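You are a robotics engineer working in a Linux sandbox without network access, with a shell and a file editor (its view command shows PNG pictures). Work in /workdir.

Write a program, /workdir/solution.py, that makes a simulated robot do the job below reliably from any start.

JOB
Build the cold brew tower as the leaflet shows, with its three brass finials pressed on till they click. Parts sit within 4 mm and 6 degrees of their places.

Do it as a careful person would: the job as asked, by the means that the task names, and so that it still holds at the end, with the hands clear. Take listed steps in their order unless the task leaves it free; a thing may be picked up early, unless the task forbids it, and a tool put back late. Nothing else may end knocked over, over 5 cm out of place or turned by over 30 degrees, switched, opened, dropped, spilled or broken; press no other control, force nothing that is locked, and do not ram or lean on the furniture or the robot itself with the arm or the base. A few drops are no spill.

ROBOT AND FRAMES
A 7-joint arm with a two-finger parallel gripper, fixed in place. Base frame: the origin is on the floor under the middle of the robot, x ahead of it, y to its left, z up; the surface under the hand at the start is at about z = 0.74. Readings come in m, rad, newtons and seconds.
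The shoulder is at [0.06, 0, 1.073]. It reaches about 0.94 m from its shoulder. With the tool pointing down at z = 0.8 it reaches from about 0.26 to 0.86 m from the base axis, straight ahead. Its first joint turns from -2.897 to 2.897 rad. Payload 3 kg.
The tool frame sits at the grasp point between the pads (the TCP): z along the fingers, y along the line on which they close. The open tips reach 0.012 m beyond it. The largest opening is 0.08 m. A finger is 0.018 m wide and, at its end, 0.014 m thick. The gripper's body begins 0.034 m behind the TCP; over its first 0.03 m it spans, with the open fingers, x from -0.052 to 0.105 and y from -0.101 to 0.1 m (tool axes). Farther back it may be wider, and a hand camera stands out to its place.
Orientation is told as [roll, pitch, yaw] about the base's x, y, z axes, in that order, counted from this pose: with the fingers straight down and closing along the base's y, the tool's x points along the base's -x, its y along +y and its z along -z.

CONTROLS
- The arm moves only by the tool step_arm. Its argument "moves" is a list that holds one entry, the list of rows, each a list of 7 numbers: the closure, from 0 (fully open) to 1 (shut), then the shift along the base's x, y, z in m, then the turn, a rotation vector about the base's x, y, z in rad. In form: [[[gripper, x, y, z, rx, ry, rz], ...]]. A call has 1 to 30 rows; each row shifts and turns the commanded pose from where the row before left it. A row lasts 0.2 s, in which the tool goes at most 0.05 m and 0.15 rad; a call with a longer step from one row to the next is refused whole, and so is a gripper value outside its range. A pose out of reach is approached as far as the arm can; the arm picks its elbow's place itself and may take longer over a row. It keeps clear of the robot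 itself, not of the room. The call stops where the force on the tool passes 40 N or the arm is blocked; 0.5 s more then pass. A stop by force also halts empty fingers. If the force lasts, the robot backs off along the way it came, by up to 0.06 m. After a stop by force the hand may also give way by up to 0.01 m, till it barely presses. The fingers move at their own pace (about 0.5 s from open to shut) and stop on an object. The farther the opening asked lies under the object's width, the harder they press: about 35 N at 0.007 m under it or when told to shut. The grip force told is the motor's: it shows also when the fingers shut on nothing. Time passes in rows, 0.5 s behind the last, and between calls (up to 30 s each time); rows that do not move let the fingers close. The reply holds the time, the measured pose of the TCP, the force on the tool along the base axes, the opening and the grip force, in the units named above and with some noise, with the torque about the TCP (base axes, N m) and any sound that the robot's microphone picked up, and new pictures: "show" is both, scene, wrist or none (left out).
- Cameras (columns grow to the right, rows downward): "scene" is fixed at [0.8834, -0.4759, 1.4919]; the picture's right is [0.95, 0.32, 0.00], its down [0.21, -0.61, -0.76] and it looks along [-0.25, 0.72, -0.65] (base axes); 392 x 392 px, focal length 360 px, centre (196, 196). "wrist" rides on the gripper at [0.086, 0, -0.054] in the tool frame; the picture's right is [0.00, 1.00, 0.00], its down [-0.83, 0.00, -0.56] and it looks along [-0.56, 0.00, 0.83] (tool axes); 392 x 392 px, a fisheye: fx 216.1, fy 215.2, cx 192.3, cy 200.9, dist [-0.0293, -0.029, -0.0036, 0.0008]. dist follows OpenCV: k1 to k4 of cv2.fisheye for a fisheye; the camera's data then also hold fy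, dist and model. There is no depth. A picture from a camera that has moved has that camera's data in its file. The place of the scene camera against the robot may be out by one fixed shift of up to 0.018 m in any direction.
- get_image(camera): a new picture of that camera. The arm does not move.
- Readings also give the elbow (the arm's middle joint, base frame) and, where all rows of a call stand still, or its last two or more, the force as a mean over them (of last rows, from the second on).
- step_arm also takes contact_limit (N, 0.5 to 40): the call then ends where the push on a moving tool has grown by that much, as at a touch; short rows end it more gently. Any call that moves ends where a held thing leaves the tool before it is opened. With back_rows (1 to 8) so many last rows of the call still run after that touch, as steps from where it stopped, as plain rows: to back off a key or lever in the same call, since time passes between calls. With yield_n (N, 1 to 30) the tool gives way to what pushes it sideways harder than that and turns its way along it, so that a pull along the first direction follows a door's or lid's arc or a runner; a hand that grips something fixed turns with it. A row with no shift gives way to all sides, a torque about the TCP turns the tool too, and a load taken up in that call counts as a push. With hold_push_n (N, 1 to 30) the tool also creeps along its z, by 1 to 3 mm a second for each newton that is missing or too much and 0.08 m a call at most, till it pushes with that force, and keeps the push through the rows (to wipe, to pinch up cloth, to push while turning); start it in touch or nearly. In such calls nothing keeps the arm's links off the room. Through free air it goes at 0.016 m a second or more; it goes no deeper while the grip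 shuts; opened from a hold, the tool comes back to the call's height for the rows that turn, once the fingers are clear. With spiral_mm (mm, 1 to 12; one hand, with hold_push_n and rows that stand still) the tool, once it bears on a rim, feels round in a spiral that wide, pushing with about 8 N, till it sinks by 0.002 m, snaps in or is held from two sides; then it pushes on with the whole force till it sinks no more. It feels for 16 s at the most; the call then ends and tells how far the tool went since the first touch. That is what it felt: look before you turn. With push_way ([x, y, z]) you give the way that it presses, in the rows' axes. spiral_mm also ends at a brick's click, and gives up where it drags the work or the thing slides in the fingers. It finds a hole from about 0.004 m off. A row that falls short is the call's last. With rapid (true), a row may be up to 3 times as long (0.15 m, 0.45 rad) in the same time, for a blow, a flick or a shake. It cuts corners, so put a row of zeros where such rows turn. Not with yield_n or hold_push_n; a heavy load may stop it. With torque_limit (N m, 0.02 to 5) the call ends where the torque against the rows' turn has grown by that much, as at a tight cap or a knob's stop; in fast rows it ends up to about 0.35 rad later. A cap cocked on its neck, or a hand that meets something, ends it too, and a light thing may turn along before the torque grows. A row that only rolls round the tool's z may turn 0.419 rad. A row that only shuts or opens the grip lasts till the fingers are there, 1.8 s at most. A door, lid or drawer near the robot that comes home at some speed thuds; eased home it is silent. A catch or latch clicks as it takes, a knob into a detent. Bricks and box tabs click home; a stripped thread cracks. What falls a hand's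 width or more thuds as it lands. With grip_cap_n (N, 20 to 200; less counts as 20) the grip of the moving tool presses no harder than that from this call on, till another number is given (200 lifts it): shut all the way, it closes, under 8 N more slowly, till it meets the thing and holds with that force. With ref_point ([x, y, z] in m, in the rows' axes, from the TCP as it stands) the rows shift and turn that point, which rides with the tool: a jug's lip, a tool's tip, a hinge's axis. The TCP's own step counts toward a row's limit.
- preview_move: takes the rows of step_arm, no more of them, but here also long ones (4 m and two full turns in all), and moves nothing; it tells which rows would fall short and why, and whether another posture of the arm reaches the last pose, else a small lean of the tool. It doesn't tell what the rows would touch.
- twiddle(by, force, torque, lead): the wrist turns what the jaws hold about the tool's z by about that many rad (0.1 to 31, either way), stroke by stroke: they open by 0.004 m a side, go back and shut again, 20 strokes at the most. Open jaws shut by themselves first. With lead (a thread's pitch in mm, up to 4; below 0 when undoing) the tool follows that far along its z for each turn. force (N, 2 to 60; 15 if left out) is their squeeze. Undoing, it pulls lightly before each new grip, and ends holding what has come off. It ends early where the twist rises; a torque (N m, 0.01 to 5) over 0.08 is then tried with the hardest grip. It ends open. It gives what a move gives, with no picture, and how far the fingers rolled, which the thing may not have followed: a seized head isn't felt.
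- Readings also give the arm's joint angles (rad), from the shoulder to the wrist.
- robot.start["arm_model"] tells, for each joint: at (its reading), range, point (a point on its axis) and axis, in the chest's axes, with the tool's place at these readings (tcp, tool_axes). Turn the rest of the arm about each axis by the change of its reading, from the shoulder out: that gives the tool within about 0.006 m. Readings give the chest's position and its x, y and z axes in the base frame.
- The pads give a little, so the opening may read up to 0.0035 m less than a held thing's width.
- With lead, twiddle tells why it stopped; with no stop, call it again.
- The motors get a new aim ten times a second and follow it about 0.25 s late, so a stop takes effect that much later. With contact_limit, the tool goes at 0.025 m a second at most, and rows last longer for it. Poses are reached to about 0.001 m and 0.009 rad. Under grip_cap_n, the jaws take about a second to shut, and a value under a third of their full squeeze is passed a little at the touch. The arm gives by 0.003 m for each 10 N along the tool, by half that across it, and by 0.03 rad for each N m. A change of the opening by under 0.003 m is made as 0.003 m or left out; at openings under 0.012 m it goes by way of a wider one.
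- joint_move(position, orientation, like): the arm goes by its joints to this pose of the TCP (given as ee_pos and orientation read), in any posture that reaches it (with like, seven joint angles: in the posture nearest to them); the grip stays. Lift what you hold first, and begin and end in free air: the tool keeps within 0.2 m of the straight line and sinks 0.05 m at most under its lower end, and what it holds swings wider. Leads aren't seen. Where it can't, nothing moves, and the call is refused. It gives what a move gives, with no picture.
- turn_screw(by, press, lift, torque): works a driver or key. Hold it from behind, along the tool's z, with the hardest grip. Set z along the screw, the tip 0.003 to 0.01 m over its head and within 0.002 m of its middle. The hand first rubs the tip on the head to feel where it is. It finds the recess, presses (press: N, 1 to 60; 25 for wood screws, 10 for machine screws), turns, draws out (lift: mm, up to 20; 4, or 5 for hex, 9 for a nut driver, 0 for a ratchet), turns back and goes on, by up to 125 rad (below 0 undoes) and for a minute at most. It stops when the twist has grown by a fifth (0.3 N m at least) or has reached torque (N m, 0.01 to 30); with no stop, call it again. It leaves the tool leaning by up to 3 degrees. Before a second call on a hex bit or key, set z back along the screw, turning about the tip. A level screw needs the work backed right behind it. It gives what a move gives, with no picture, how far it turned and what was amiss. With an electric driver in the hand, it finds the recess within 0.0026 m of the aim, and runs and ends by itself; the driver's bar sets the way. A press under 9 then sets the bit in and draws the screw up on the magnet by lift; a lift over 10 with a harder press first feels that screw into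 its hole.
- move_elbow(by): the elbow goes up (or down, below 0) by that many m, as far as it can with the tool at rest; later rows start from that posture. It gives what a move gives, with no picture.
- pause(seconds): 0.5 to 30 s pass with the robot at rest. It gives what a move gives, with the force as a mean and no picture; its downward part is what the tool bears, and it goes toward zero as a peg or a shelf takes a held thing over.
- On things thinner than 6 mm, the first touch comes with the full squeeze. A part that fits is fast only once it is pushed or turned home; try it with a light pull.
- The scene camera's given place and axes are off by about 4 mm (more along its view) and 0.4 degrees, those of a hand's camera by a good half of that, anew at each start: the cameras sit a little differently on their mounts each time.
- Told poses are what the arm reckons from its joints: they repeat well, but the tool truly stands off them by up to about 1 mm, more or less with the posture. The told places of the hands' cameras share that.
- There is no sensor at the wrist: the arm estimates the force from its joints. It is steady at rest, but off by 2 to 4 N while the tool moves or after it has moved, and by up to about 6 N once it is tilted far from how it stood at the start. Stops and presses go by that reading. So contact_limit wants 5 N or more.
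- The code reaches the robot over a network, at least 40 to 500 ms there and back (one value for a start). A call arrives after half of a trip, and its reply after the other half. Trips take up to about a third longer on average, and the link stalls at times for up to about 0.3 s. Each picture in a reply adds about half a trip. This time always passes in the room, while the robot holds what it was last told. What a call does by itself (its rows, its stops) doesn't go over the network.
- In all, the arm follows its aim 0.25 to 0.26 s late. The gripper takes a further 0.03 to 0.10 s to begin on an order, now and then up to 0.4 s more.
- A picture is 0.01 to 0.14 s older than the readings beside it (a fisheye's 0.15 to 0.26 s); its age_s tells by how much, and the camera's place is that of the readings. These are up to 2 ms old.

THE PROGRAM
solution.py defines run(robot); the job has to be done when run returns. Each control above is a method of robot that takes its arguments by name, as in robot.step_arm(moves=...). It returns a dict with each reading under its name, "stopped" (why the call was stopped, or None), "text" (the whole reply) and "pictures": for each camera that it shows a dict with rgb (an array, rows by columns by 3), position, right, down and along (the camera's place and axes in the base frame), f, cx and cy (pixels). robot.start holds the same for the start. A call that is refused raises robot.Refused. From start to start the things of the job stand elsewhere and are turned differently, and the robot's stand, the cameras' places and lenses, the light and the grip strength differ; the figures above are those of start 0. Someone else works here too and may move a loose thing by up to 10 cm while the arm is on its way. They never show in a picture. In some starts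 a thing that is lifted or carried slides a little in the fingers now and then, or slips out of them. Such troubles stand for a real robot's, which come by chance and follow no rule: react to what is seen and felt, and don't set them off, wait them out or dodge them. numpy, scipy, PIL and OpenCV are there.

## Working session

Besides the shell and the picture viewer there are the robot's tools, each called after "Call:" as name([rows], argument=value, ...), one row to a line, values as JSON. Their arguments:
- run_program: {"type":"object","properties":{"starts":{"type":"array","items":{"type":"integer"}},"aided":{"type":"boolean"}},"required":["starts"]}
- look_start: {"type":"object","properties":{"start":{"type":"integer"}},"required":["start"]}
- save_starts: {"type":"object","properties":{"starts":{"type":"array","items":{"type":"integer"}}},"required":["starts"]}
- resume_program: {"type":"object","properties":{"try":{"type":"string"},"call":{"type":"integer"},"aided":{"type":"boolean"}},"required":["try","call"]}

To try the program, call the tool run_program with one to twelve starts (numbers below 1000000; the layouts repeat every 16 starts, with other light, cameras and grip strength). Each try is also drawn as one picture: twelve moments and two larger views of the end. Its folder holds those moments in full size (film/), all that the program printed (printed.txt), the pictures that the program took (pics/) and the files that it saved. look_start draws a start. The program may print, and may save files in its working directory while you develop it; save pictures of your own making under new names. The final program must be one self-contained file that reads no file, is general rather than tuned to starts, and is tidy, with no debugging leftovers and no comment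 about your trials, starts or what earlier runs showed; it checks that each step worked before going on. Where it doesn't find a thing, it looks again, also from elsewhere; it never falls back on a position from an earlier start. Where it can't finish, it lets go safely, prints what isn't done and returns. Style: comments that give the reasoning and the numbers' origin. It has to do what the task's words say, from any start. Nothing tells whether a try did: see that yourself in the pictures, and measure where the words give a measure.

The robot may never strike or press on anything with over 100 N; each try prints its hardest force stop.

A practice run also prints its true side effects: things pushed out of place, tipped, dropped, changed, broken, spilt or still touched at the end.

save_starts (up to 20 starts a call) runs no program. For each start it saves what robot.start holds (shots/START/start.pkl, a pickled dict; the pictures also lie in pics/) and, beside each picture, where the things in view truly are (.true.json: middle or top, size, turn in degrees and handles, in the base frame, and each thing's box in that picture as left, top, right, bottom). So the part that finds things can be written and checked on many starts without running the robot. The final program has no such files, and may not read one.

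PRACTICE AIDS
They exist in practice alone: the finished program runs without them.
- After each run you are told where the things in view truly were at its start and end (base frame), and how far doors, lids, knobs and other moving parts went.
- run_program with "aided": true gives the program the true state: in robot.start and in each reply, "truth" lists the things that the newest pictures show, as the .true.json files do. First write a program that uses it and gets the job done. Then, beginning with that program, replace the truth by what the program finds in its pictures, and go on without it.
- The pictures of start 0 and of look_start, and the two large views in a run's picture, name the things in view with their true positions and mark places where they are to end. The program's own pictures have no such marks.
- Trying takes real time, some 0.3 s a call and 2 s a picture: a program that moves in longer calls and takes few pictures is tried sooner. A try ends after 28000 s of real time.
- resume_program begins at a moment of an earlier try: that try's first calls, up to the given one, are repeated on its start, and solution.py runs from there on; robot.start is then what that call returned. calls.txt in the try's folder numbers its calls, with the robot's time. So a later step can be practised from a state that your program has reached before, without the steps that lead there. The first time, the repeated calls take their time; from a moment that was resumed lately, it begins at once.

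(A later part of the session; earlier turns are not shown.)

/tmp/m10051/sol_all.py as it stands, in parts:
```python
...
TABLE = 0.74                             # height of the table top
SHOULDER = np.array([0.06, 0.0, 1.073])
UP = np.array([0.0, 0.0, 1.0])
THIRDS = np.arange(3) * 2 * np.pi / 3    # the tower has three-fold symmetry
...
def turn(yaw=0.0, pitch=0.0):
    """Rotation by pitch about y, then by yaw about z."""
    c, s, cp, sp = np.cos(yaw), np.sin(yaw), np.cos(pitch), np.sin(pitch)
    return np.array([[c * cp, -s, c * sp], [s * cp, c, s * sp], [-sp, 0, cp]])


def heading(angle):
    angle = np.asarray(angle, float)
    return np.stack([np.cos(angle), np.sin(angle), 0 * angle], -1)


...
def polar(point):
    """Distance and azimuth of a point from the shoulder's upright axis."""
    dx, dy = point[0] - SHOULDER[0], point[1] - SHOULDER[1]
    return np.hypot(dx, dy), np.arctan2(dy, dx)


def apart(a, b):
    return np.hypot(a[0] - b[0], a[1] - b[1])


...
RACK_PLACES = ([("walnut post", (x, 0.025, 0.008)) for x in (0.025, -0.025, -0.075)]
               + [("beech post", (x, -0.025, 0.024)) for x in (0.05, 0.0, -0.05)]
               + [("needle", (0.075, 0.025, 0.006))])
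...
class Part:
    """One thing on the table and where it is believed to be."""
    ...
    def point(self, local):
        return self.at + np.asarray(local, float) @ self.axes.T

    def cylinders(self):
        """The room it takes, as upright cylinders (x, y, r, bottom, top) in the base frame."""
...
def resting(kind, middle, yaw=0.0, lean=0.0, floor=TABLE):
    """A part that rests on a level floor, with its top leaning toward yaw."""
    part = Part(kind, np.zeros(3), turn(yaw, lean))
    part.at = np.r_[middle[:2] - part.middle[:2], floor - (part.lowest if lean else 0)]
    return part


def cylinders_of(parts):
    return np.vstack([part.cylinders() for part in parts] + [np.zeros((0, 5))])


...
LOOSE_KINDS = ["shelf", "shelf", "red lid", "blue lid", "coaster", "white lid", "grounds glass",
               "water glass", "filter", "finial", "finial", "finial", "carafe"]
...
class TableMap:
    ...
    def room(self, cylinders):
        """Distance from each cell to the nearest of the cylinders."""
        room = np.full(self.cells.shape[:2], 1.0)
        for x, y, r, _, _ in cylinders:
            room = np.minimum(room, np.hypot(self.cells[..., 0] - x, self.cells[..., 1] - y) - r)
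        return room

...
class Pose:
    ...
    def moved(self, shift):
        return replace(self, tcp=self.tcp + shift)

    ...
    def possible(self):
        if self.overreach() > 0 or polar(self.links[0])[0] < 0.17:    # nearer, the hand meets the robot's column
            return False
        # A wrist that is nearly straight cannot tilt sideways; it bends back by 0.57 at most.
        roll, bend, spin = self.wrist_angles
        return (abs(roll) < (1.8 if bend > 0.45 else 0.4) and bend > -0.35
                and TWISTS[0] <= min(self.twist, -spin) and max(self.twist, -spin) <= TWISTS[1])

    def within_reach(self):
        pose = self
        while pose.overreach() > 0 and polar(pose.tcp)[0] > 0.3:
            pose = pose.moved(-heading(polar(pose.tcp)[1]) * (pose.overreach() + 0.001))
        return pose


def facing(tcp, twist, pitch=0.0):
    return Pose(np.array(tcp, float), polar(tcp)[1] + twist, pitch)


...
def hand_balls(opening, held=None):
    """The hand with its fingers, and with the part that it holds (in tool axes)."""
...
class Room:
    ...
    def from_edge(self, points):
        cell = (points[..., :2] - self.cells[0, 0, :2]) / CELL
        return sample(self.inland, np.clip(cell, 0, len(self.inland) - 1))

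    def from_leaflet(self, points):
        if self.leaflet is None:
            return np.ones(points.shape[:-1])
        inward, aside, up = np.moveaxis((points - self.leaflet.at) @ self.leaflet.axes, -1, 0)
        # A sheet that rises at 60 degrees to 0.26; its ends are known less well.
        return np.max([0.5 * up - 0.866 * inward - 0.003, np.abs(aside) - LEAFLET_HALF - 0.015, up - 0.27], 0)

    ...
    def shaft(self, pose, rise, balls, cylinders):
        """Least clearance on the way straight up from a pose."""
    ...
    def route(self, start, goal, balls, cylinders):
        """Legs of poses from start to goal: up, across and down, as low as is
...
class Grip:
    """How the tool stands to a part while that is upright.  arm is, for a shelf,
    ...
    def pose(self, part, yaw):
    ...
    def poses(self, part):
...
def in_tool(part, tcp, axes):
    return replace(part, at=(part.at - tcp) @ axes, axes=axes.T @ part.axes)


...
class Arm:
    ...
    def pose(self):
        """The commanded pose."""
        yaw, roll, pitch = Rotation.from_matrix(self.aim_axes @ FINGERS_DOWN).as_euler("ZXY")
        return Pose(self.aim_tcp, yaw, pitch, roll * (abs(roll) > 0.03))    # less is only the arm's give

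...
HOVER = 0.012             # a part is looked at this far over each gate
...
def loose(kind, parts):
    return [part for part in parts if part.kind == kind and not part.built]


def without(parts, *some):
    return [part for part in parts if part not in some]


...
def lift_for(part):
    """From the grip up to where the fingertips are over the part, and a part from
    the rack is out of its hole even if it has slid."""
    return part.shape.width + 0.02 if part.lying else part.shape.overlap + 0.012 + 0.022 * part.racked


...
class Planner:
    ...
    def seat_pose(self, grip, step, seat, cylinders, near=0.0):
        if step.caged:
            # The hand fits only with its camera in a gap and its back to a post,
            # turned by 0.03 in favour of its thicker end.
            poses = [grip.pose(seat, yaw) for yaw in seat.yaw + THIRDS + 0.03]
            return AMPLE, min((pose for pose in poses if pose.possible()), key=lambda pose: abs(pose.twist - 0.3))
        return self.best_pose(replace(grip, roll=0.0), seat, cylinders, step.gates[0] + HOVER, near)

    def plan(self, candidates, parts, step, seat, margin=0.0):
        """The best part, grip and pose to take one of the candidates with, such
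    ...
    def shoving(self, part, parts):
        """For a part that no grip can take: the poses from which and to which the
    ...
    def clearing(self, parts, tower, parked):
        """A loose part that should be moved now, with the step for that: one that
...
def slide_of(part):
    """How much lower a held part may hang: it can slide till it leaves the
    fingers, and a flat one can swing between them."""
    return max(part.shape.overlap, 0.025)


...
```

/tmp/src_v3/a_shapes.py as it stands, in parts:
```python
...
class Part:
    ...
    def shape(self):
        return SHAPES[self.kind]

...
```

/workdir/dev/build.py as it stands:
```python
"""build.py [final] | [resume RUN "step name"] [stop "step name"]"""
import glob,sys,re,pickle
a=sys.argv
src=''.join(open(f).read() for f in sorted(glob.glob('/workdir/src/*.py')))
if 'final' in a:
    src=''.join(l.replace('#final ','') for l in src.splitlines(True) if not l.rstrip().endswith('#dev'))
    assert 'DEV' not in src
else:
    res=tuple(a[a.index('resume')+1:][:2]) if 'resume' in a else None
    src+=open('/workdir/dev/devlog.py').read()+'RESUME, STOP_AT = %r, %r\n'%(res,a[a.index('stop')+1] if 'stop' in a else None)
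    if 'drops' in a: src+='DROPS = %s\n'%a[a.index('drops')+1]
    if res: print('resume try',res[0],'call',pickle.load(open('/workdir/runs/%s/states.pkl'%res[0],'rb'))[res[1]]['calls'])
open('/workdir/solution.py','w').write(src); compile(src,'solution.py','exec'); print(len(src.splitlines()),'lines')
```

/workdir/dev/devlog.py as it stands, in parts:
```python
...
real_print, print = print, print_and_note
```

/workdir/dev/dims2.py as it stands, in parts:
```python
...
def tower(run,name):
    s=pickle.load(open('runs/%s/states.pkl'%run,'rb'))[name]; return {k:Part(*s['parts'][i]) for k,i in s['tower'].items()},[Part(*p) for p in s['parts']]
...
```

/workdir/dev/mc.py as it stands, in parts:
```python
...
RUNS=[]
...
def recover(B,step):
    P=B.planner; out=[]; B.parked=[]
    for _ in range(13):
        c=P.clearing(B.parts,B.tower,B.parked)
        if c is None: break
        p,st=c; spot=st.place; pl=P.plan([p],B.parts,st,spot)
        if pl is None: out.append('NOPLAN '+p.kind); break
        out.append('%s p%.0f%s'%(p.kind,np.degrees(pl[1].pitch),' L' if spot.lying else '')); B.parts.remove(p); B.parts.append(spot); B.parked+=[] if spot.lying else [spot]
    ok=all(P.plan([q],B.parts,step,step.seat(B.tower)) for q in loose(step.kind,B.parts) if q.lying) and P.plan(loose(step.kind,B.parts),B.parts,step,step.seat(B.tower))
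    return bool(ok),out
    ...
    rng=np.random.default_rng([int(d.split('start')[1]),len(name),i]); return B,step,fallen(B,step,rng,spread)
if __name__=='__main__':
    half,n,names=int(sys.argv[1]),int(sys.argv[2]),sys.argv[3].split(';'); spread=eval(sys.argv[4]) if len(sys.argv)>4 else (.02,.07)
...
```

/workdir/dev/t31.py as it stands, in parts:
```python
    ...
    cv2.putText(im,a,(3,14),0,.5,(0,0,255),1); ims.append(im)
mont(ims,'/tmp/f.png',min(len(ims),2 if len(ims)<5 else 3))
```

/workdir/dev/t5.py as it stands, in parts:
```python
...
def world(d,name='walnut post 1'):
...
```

```bash
cd /workdir/dev && cat > t41.py <<'EOF'
from mc import *
tiles=[]; stats=[]
for d in RUNS[:16]:
    B=world(d); im=np.full((330,330,3),255,np.uint8); s=250
    px=lambda p:(int(190-p[1]*s+40),int(310-p[0]*s))
    yy,xx=np.indices(im.shape[:2]); P=np.stack([(310-yy)/s,(230-xx)/s,np.full(yy.shape,TABLE)],-1)
    im[B.room.from_edge(P)>0]=(240,220,200); im[B.room.from_leaflet(P+0.01*UP)<0]=(200,200,200)
    for p in B.parts:
        for x,y,r,b,t in p.cylinders(): cv2.circle(im,px((x,y)),max(int(r*s),1),(40,40,120) if p.kind in('base','rack') else (0,120,0) if p.shape.clear else (0,0,0),1)
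    cv2.circle(im,px(SHOULDER),int(.885*s),(0,0,255),1); cv2.circle(im,px(SHOULDER),4,(0,0,255),-1); cv2.putText(im,str(int(d.split('start')[1])%16),(5,15),0,.5,(0,0,0))
    tiles.append(im)
    L=[p for p in B.parts if p.kind in LOOSE_KINDS]
    gaps=[]
    for p in L:
        a,b=p.cylinders(),cylinders_of(without(B.parts,p)); gaps.append((np.hypot(a[:,None,0]-b[:,0],a[:,None,1]-b[:,1])-a[:,None,2]-b[:,2]).min())
    base=B.parts[0]; rack=B.parts[1]
    print(int(d.split('start')[1])%16,'base r%.2f'%polar(base.at)[0],'rack r%.2f d%.2f'%(polar(rack.at)[0],apart(rack.at,base.at)),'mingap',np.round(np.sort(gaps)[:3],3),'dbase',np.round(np.sort([apart(p.at,base.at) for p in L])[[0,1,-1]],2),'r',np.round(np.sort([polar(p.at)[0] for p in L])[[0,-1]],2),'leaf %.3f edge %.3f'%(min(B.room.from_leaflet(p.at[None])[0] for p in L),min(B.room.from_edge(p.at[None])[0] for p in L)))
cv2.imwrite('/tmp/f.png',np.vstack([np.hstack(tiles[i:i+4]) for i in range(0,16,4)]))
EOF
OMP_NUM_THREADS=1 python3 t41.py
```

```text
0 base r0.59 rack r0.75 d0.32 mingap [0.038 0.038 0.04 ] dbase [0.16 0.18 0.45] r [0.33 0.88] leaf 0.051 edge 0.048
1 base r0.56 rack r0.73 d0.36 mingap [0.022 0.028 0.029] dbase [0.13 0.13 0.47] r [0.38 0.75] leaf 0.070 edge 0.058
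2 base r0.54 rack r0.80 d0.35 mingap [0.024 0.035 0.035] dbase [0.14 0.16 0.49] r [0.39 0.85] leaf 0.062 edge 0.060
3 base r0.67 rack r0.69 d0.25 mingap [0.031 0.031 0.035] dbase [0.17 0.21 0.55] r [0.36 0.78] leaf 0.177 edge 0.058
4 base r0.56 rack r0.80 d0.34 mingap [0.035 0.051 0.054] dbase [0.16 0.18 0.46] r [0.35 0.81] leaf 0.060 edge 0.046
5 base r0.54 rack r0.77 d0.28 mingap [0.027 0.031 0.031] dbase [0.14 0.15 0.49] r [0.39 0.77] leaf 0.069 edge 0.060
6 base r0.58 rack r0.78 d0.32 mingap [0.026 0.032 0.032] dbase [0.13 0.18 0.45] r [0.38 0.8 ] leaf 0.074 edge 0.048
7 base r0.56 rack r0.80 d0.31 mingap [0.037 0.052 0.053] dbase [0.16 0.16 0.48] r [0.35 0.81] leaf 0.082 edge 0.044
8 base r0.66 rack r0.72 d0.28 mingap [0.031 0.031 0.034] dbase [0.17 0.17 0.49] r [0.44 0.77] leaf 0.151 edge 0.041
9 base r0.66 rack r0.78 d0.34 mingap [0.03  0.03  0.034] dbase [0.16 0.17 0.43] r [0.48 0.85] leaf 0.057 edge 0.083
10 base r0.56 rack r0.78 d0.28 mingap [0.032 0.032 0.038] dbase [0.15 0.18 0.44] r [0.34 0.74] leaf 0.100 edge 0.038
11 base r0.58 rack r0.71 d0.31 mingap [0.041 0.041 0.042] dbase [0.17 0.21 0.49] r [0.41 0.89] leaf 0.078 edge 0.067
12 base r0.56 rack r0.80 d0.34 mingap [0.025 0.044 0.044] dbase [0.17 0.17 0.49] r [0.32 0.7 ] leaf 0.085 edge 0.038
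13 base r0.53 rack r0.78 d0.34 mingap [0.035 0.035 0.039] dbase [0.16 0.17 0.42] r [0.48 0.79] leaf 0.084 edge 0.041
14 base r0.56 rack r0.73 d0.27 mingap [0.027 0.027 0.027] dbase [0.13 0.17 0.46] r [0.38 0.8 ] leaf 0.076 edge 0.056
15 base r0.53 rack r0.79 d0.34 mingap [0.033 0.033 0.036] dbase [0.15 0.16 0.44] r [0.35 0.77] leaf 0.084 edge 0.042
```

View /tmp/f.png

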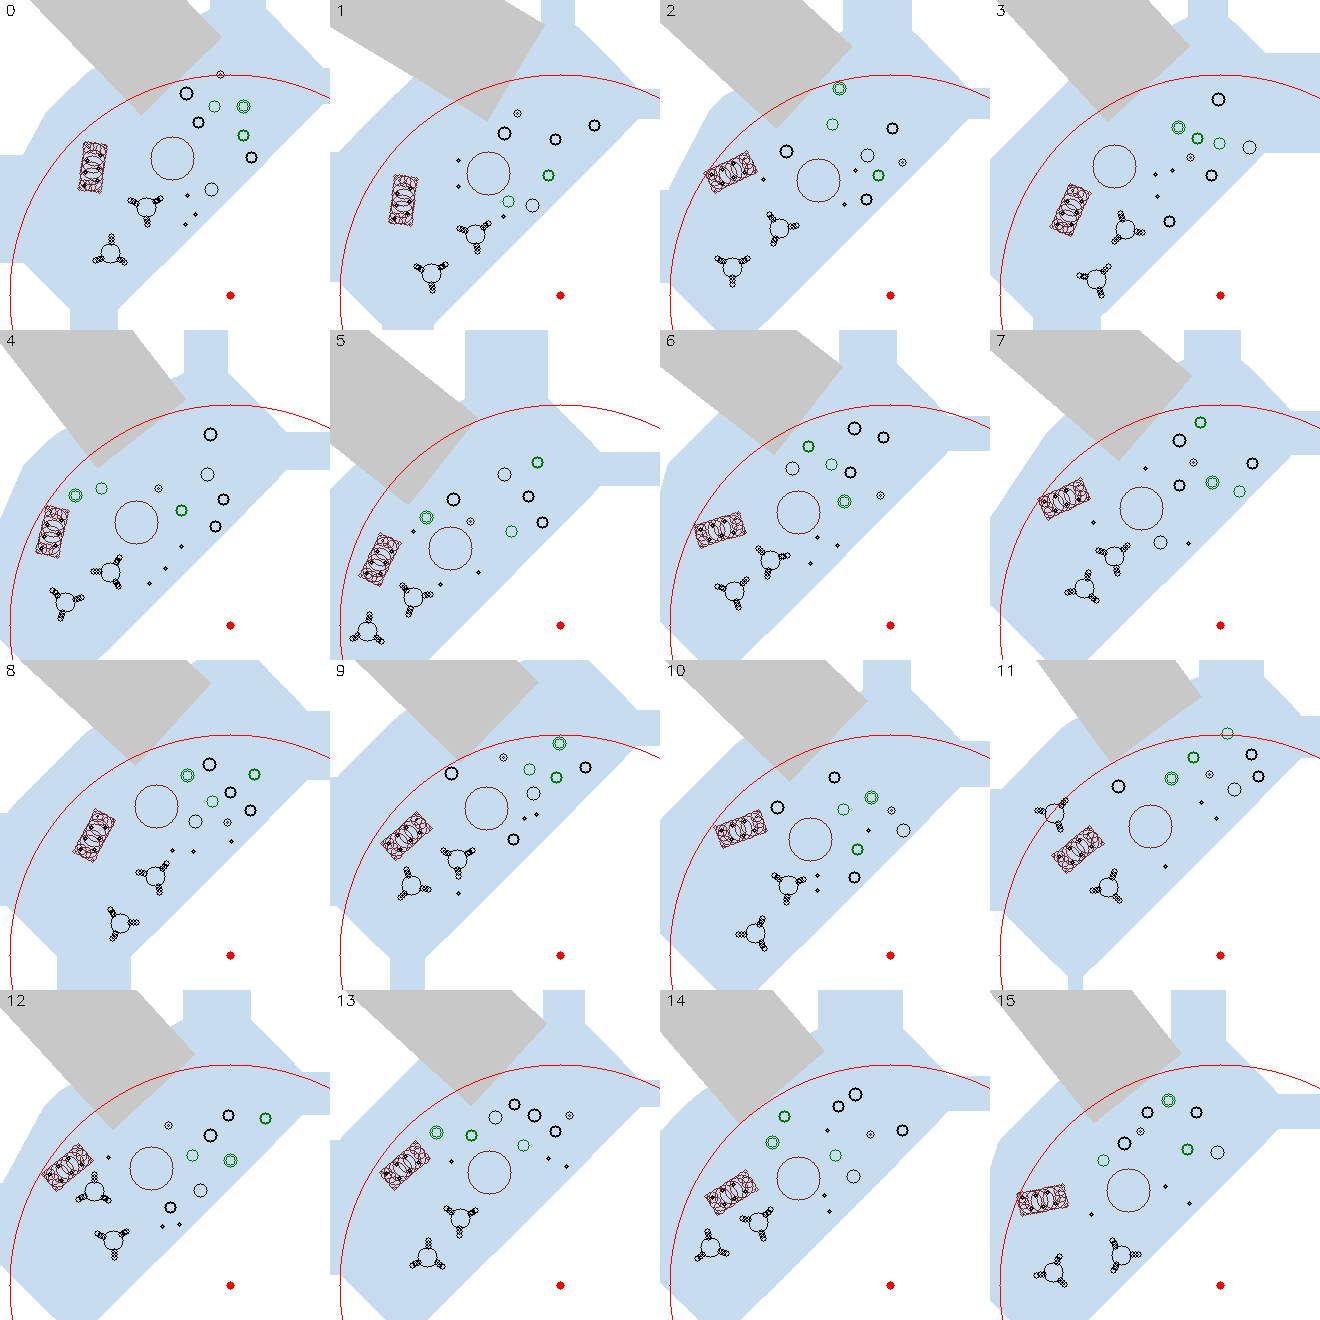

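```bash
cd /workdir/dev && cat > mc3.py <<'EOF'
"""mc3.py a b : synthetic layouts, planner + routes dry run"""
from mc import *
W=[world(d) for d in RUNS[:16]]
def rel(B,p): return p.at-B.parts[0].at
SMALL=[rel(B,p) for B in W for p in B.parts if p.kind in LOOSE_KINDS and p.kind!='shelf']
SHELF=[rel(B,p) for B in W for p in B.parts if p.kind=='shelf']
def gap(n,parts):
    a,b=n.cylinders(),cylinders_of(parts); return (np.hypot(a[:,None,0]-b[:,0],a[:,None,1]-b[:,1])-a[:,None,2]-b[:,2]).min()
def synth(seed):
    rng=np.random.default_rng(seed); B=world(RUNS[rng.integers(16)]); j=lambda s:np.r_[rng.uniform(-s,s,2),0]
    base=replace(resting('base',B.parts[0].at+j(.02),rng.uniform(0,7)),built=True)
    while True:
        O=W[rng.integers(16)]; o=O.parts[1]; rack=resting('rack',base.at+rel(O,o)+j(.02),o.yaw+rng.uniform(-.2,.2)+np.pi*rng.integers(2))
        if polar(rack.at)[0]<.81 and gap(rack,[base])>.06 and B.room.from_leaflet(rack.at[None])[0]>.12: break
    P=[base,rack]+[Part(k,rack.point(s),np.eye(3),racked=True) for k,s in RACK_PLACES]
    base.axes=turn(max(base.yaw+THIRDS,key=lambda y:heading(y)@(base.at-rack.at)))
    for k in LOOSE_KINDS:
        while True:
            S_=SHELF if k=='shelf' else SMALL; n=resting(k,base.at+S_[rng.integers(len(S_))]+j(.04),rng.uniform(0,7)*(k=='shelf'))
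            sz=.08 if k=='shelf' else .02
            if gap(n,P)>.025 and B.room.from_edge(n.at[None])[0]>.02+sz and B.room.from_leaflet(n.at[None])[0]>.03+sz and .32<polar(n.at)[0]<.89: break
        P.append(n)
    B.parts=P; B.tower={'base':base}; B.parked=[]; return B
def dry(B,routes=True):
    P=B.planner; out=[]; ok=True; here=[facing(np.r_[B.parts[0].at[:2],1.0],0)]
    def go(goal,balls,cyl,tag):
        nonlocal ok
        try: B.room.route(here[0],goal,balls,cyl)
        except Trouble: out.append('NOWAY '+tag); ok=False
        here[0]=goal
    def move(p,g,pose,st,seat):
        go(pose.moved(lift_for(p)*UP),hand_balls(g.opening),cylinders_of(B.parts),'to '+st.name)
        B.parts.remove(p); held=in_tool(p,pose.tcp,pose.axes); sp=P.seat_pose(g,st,seat,cylinders_of(B.parts))[1]
        go(sp.moved((st.gates[0]+HOVER+slide_of(p))*UP).within_reach(),hand_balls(p.shape.width,held),cylinders_of(B.parts),'with '+st.name)
        B.parts.append(seat); here[0]=sp.moved(max(lift_for(seat)+.013,st.caged*(st.gates[0]+HOVER))*UP)
    changed=True
    for st in B.steps:
      for attempt in range(2):
        for _ in range(13*changed):
            c=P.clearing(B.parts,B.tower,B.parked)
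            if c is None: break
            p,s=c; pl=P.plan([p],B.parts,s,s.place)
            if pl is None: out.append('NOPLAN park '+p.kind); ok=False; break
            out.append('P %s'%p.kind); move(*pl,s,s.place); B.parked+=[] if s.place.lying else [s.place]
        changed=False
        seat=st.seat(B.tower); pl=P.plan(loose(st.kind,B.parts),B.parts,st,seat)
        if pl: break
        changed=True
      if pl is None:
            p=loose(st.kind,B.parts)[0]; sh=not p.racked and P.shoving(p,B.parts)
            out.append('NONE %s r%.2f db%.2f %s'%(st.name,polar(p.at)[0],apart(p.at,B.tower['base'].at),'shove' if sh else '')); ok=False; B.parts.remove(p); B.parts.append(seat)
      else:
            move(*pl,st,seat)
            if abs(pl[1].pitch)>.5: out.append('%s p%.0f'%(st.name,np.degrees(pl[1].pitch)))
      B.tower[st.name]=seat
    return ok,out
if __name__=='__main__':
    for seed in eval(sys.argv[1]):
        t=time.time(); B=synth(seed); ok,out=dry(B); print('OK  ' if ok else 'FAIL',seed,'t%.0f'%(time.time()-t),'; '.join(out),flush=True)
EOF
for h in 0 1; do OMP_NUM_THREADS=1 timeout 560 python3 mc3.py "range($h,100,2)" > /tmp/mc$h.txt 2>&1 & done; wait; cat /tmp/mc?.txt | cut -c1-4 | sort | uniq -c; grep -h "FAIL\|Err" /tmp/mc?.txt | cut -c1-260; head -5 /tmp/mc0.txt
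```

```text
      3 FAIL
     77 OK  
FAIL 8 t16 P blue lid; NONE finial 3 r0.89 db0.48 
FAIL 25 t10 NONE finial 3 r0.86 db0.26 
FAIL 47 t26 P carafe; P water glass; NONE coaster r0.88 db0.46 
OK   0 t20 P white lid; P water glass; P blue lid
OK   2 t12 P coaster
OK   4 t16 P finial; P finial
OK   6 t14 P water glass
FAIL 8 t16 P blue lid; NONE finial 3 r0.89 db0.48 
```

```bash
cd /workdir/dev && cat > t42.py <<'EOF'
from mc3 import *
for pitch in (0,18,34,42,50,58,66,75):
    row=[]
    for tw,sg in ((0,-1),(np.pi,1)):
        rs=[r for r in np.arange(.6,1.05,.005) if facing([.06+r,0,.755],tw,sg*np.radians(pitch)).possible()]
        row.append(max(rs))
    print(pitch,np.round(row,3))
for seed,kind in ((8,'finial'),(25,'finial'),(47,'coaster')):
    B=synth(seed); p=max(loose(kind,B.parts),key=lambda p:polar(p.at)[0]); cyl=cylinders_of(without(B.parts,p))
    print(seed,polar(p.at),B.room.from_leaflet(p.at[None]),B.room.from_edge(p.at[None]))
    for pitch in np.radians([18,26,34,42,50,58,-18,-26]):
        g=Grip(kind,pitch); print('  ',round(np.degrees(pitch)),round(g.hold,4),np.round([max(B.room.shaft(q,lift_for(p),hand_balls(g.opening),c) for q in g.poses(p)) for c in (cyl,cyl[:1])],4))
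EOF
OMP_NUM_THREADS=1 python3 t42.py
```

```text
0 [0.785 0.785]
18 [0.835 0.835]
34 [0.865 0.865]
42 [0.875 0.875]
50 [0.875 0.875]
58 [0.87 0.87]Traceback (most recent call last):
  File "/workdir/dev/t42.py", line 6, in <module>
    row.append(max(rs))
               ~~~^^^^
ValueError: max() iterable argument is empty
```

```bash
cd /workdir/dev && sed -i 's/for pitch in (0,18,34,42,50,58,66,75)/for pitch in ()/' t42.py && cat >> t42.py <<'EOF'
for k in ('coaster','white lid','red lid','blue lid','finial','filter','carafe','grounds glass','water glass','shelf'):
    print(k,np.round(np.sort([polar(p.at)[0] for B in W for p in B.parts if p.kind==k])[-5:],3))
EOF
OMP_NUM_THREADS=1 python3 t42.py
```

```text
8 (np.float64(0.8891092301108205), np.float64(-0.06929000440341983)) [0.168] [0.239]
   18 0.014 [-1. -1.]
   26 0.0147 [-1. -1.]
   34 0.0151 [-1. -1.]
   42 0.0152 [-1. -1.]
   50 0.0151 [-1. -1.]
   58 0.0148 [-1. -1.]
   -18 0.014 [-1. -1.]
   -26 0.0147 [-1. -1.]
25 (np.float64(0.8626886585995368), np.float64(0.6267361595152802)) [0.128] [0.187]
   18 0.014 [-1. -1.]
   26 0.0147 [-1. -1.]
   34 0.0151 [-0.02   0.028]
   42 0.0152 [-0.022  0.018]
   50 0.0151 [-0.026 -0.008]
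   58 0.0148 [-0.036 -0.036]
   -18 0.014 [-1. -1.]
   -26 0.0147 [-1. -1.]
47 (np.float64(0.8803929364028811), np.float64(0.03363659020756776)) [0.109] [0.208]
   18 0.018 [-1. -1.]
   26 0.0187 [-1. -1.]
   34 0.0191 [-1. -1.]
   42 0.0192 [-1. -1.]
   50 0.0191 [-0.013  0.011]
   58 0.0188 [-1. -1.]
   -18 0.018 [-1. -1.]
   -26 0.0187 [-1. -1.]
coaster [0.64  0.654 0.664 0.719 0.739]
white lid [0.666 0.692 0.732 0.743 0.748]
red lid [0.742 0.744 0.75  0.757 0.813]
blue lid [0.781 0.788 0.8   0.825 0.846]
finial [0.674 0.686 0.693 0.694 0.705]
filter [0.693 0.724 0.746 0.822 0.881]
carafe [0.721 0.751 0.754 0.757 0.885]
grounds glass [0.728 0.784 0.796 0.797 0.812]
water glass [0.767 0.786 0.807 0.846 0.852]
shelf [0.666 0.668 0.733 0.77  0.872]
```

```bash
cd /workdir && python3 dev/build.py
```

```text
2392 lines
```

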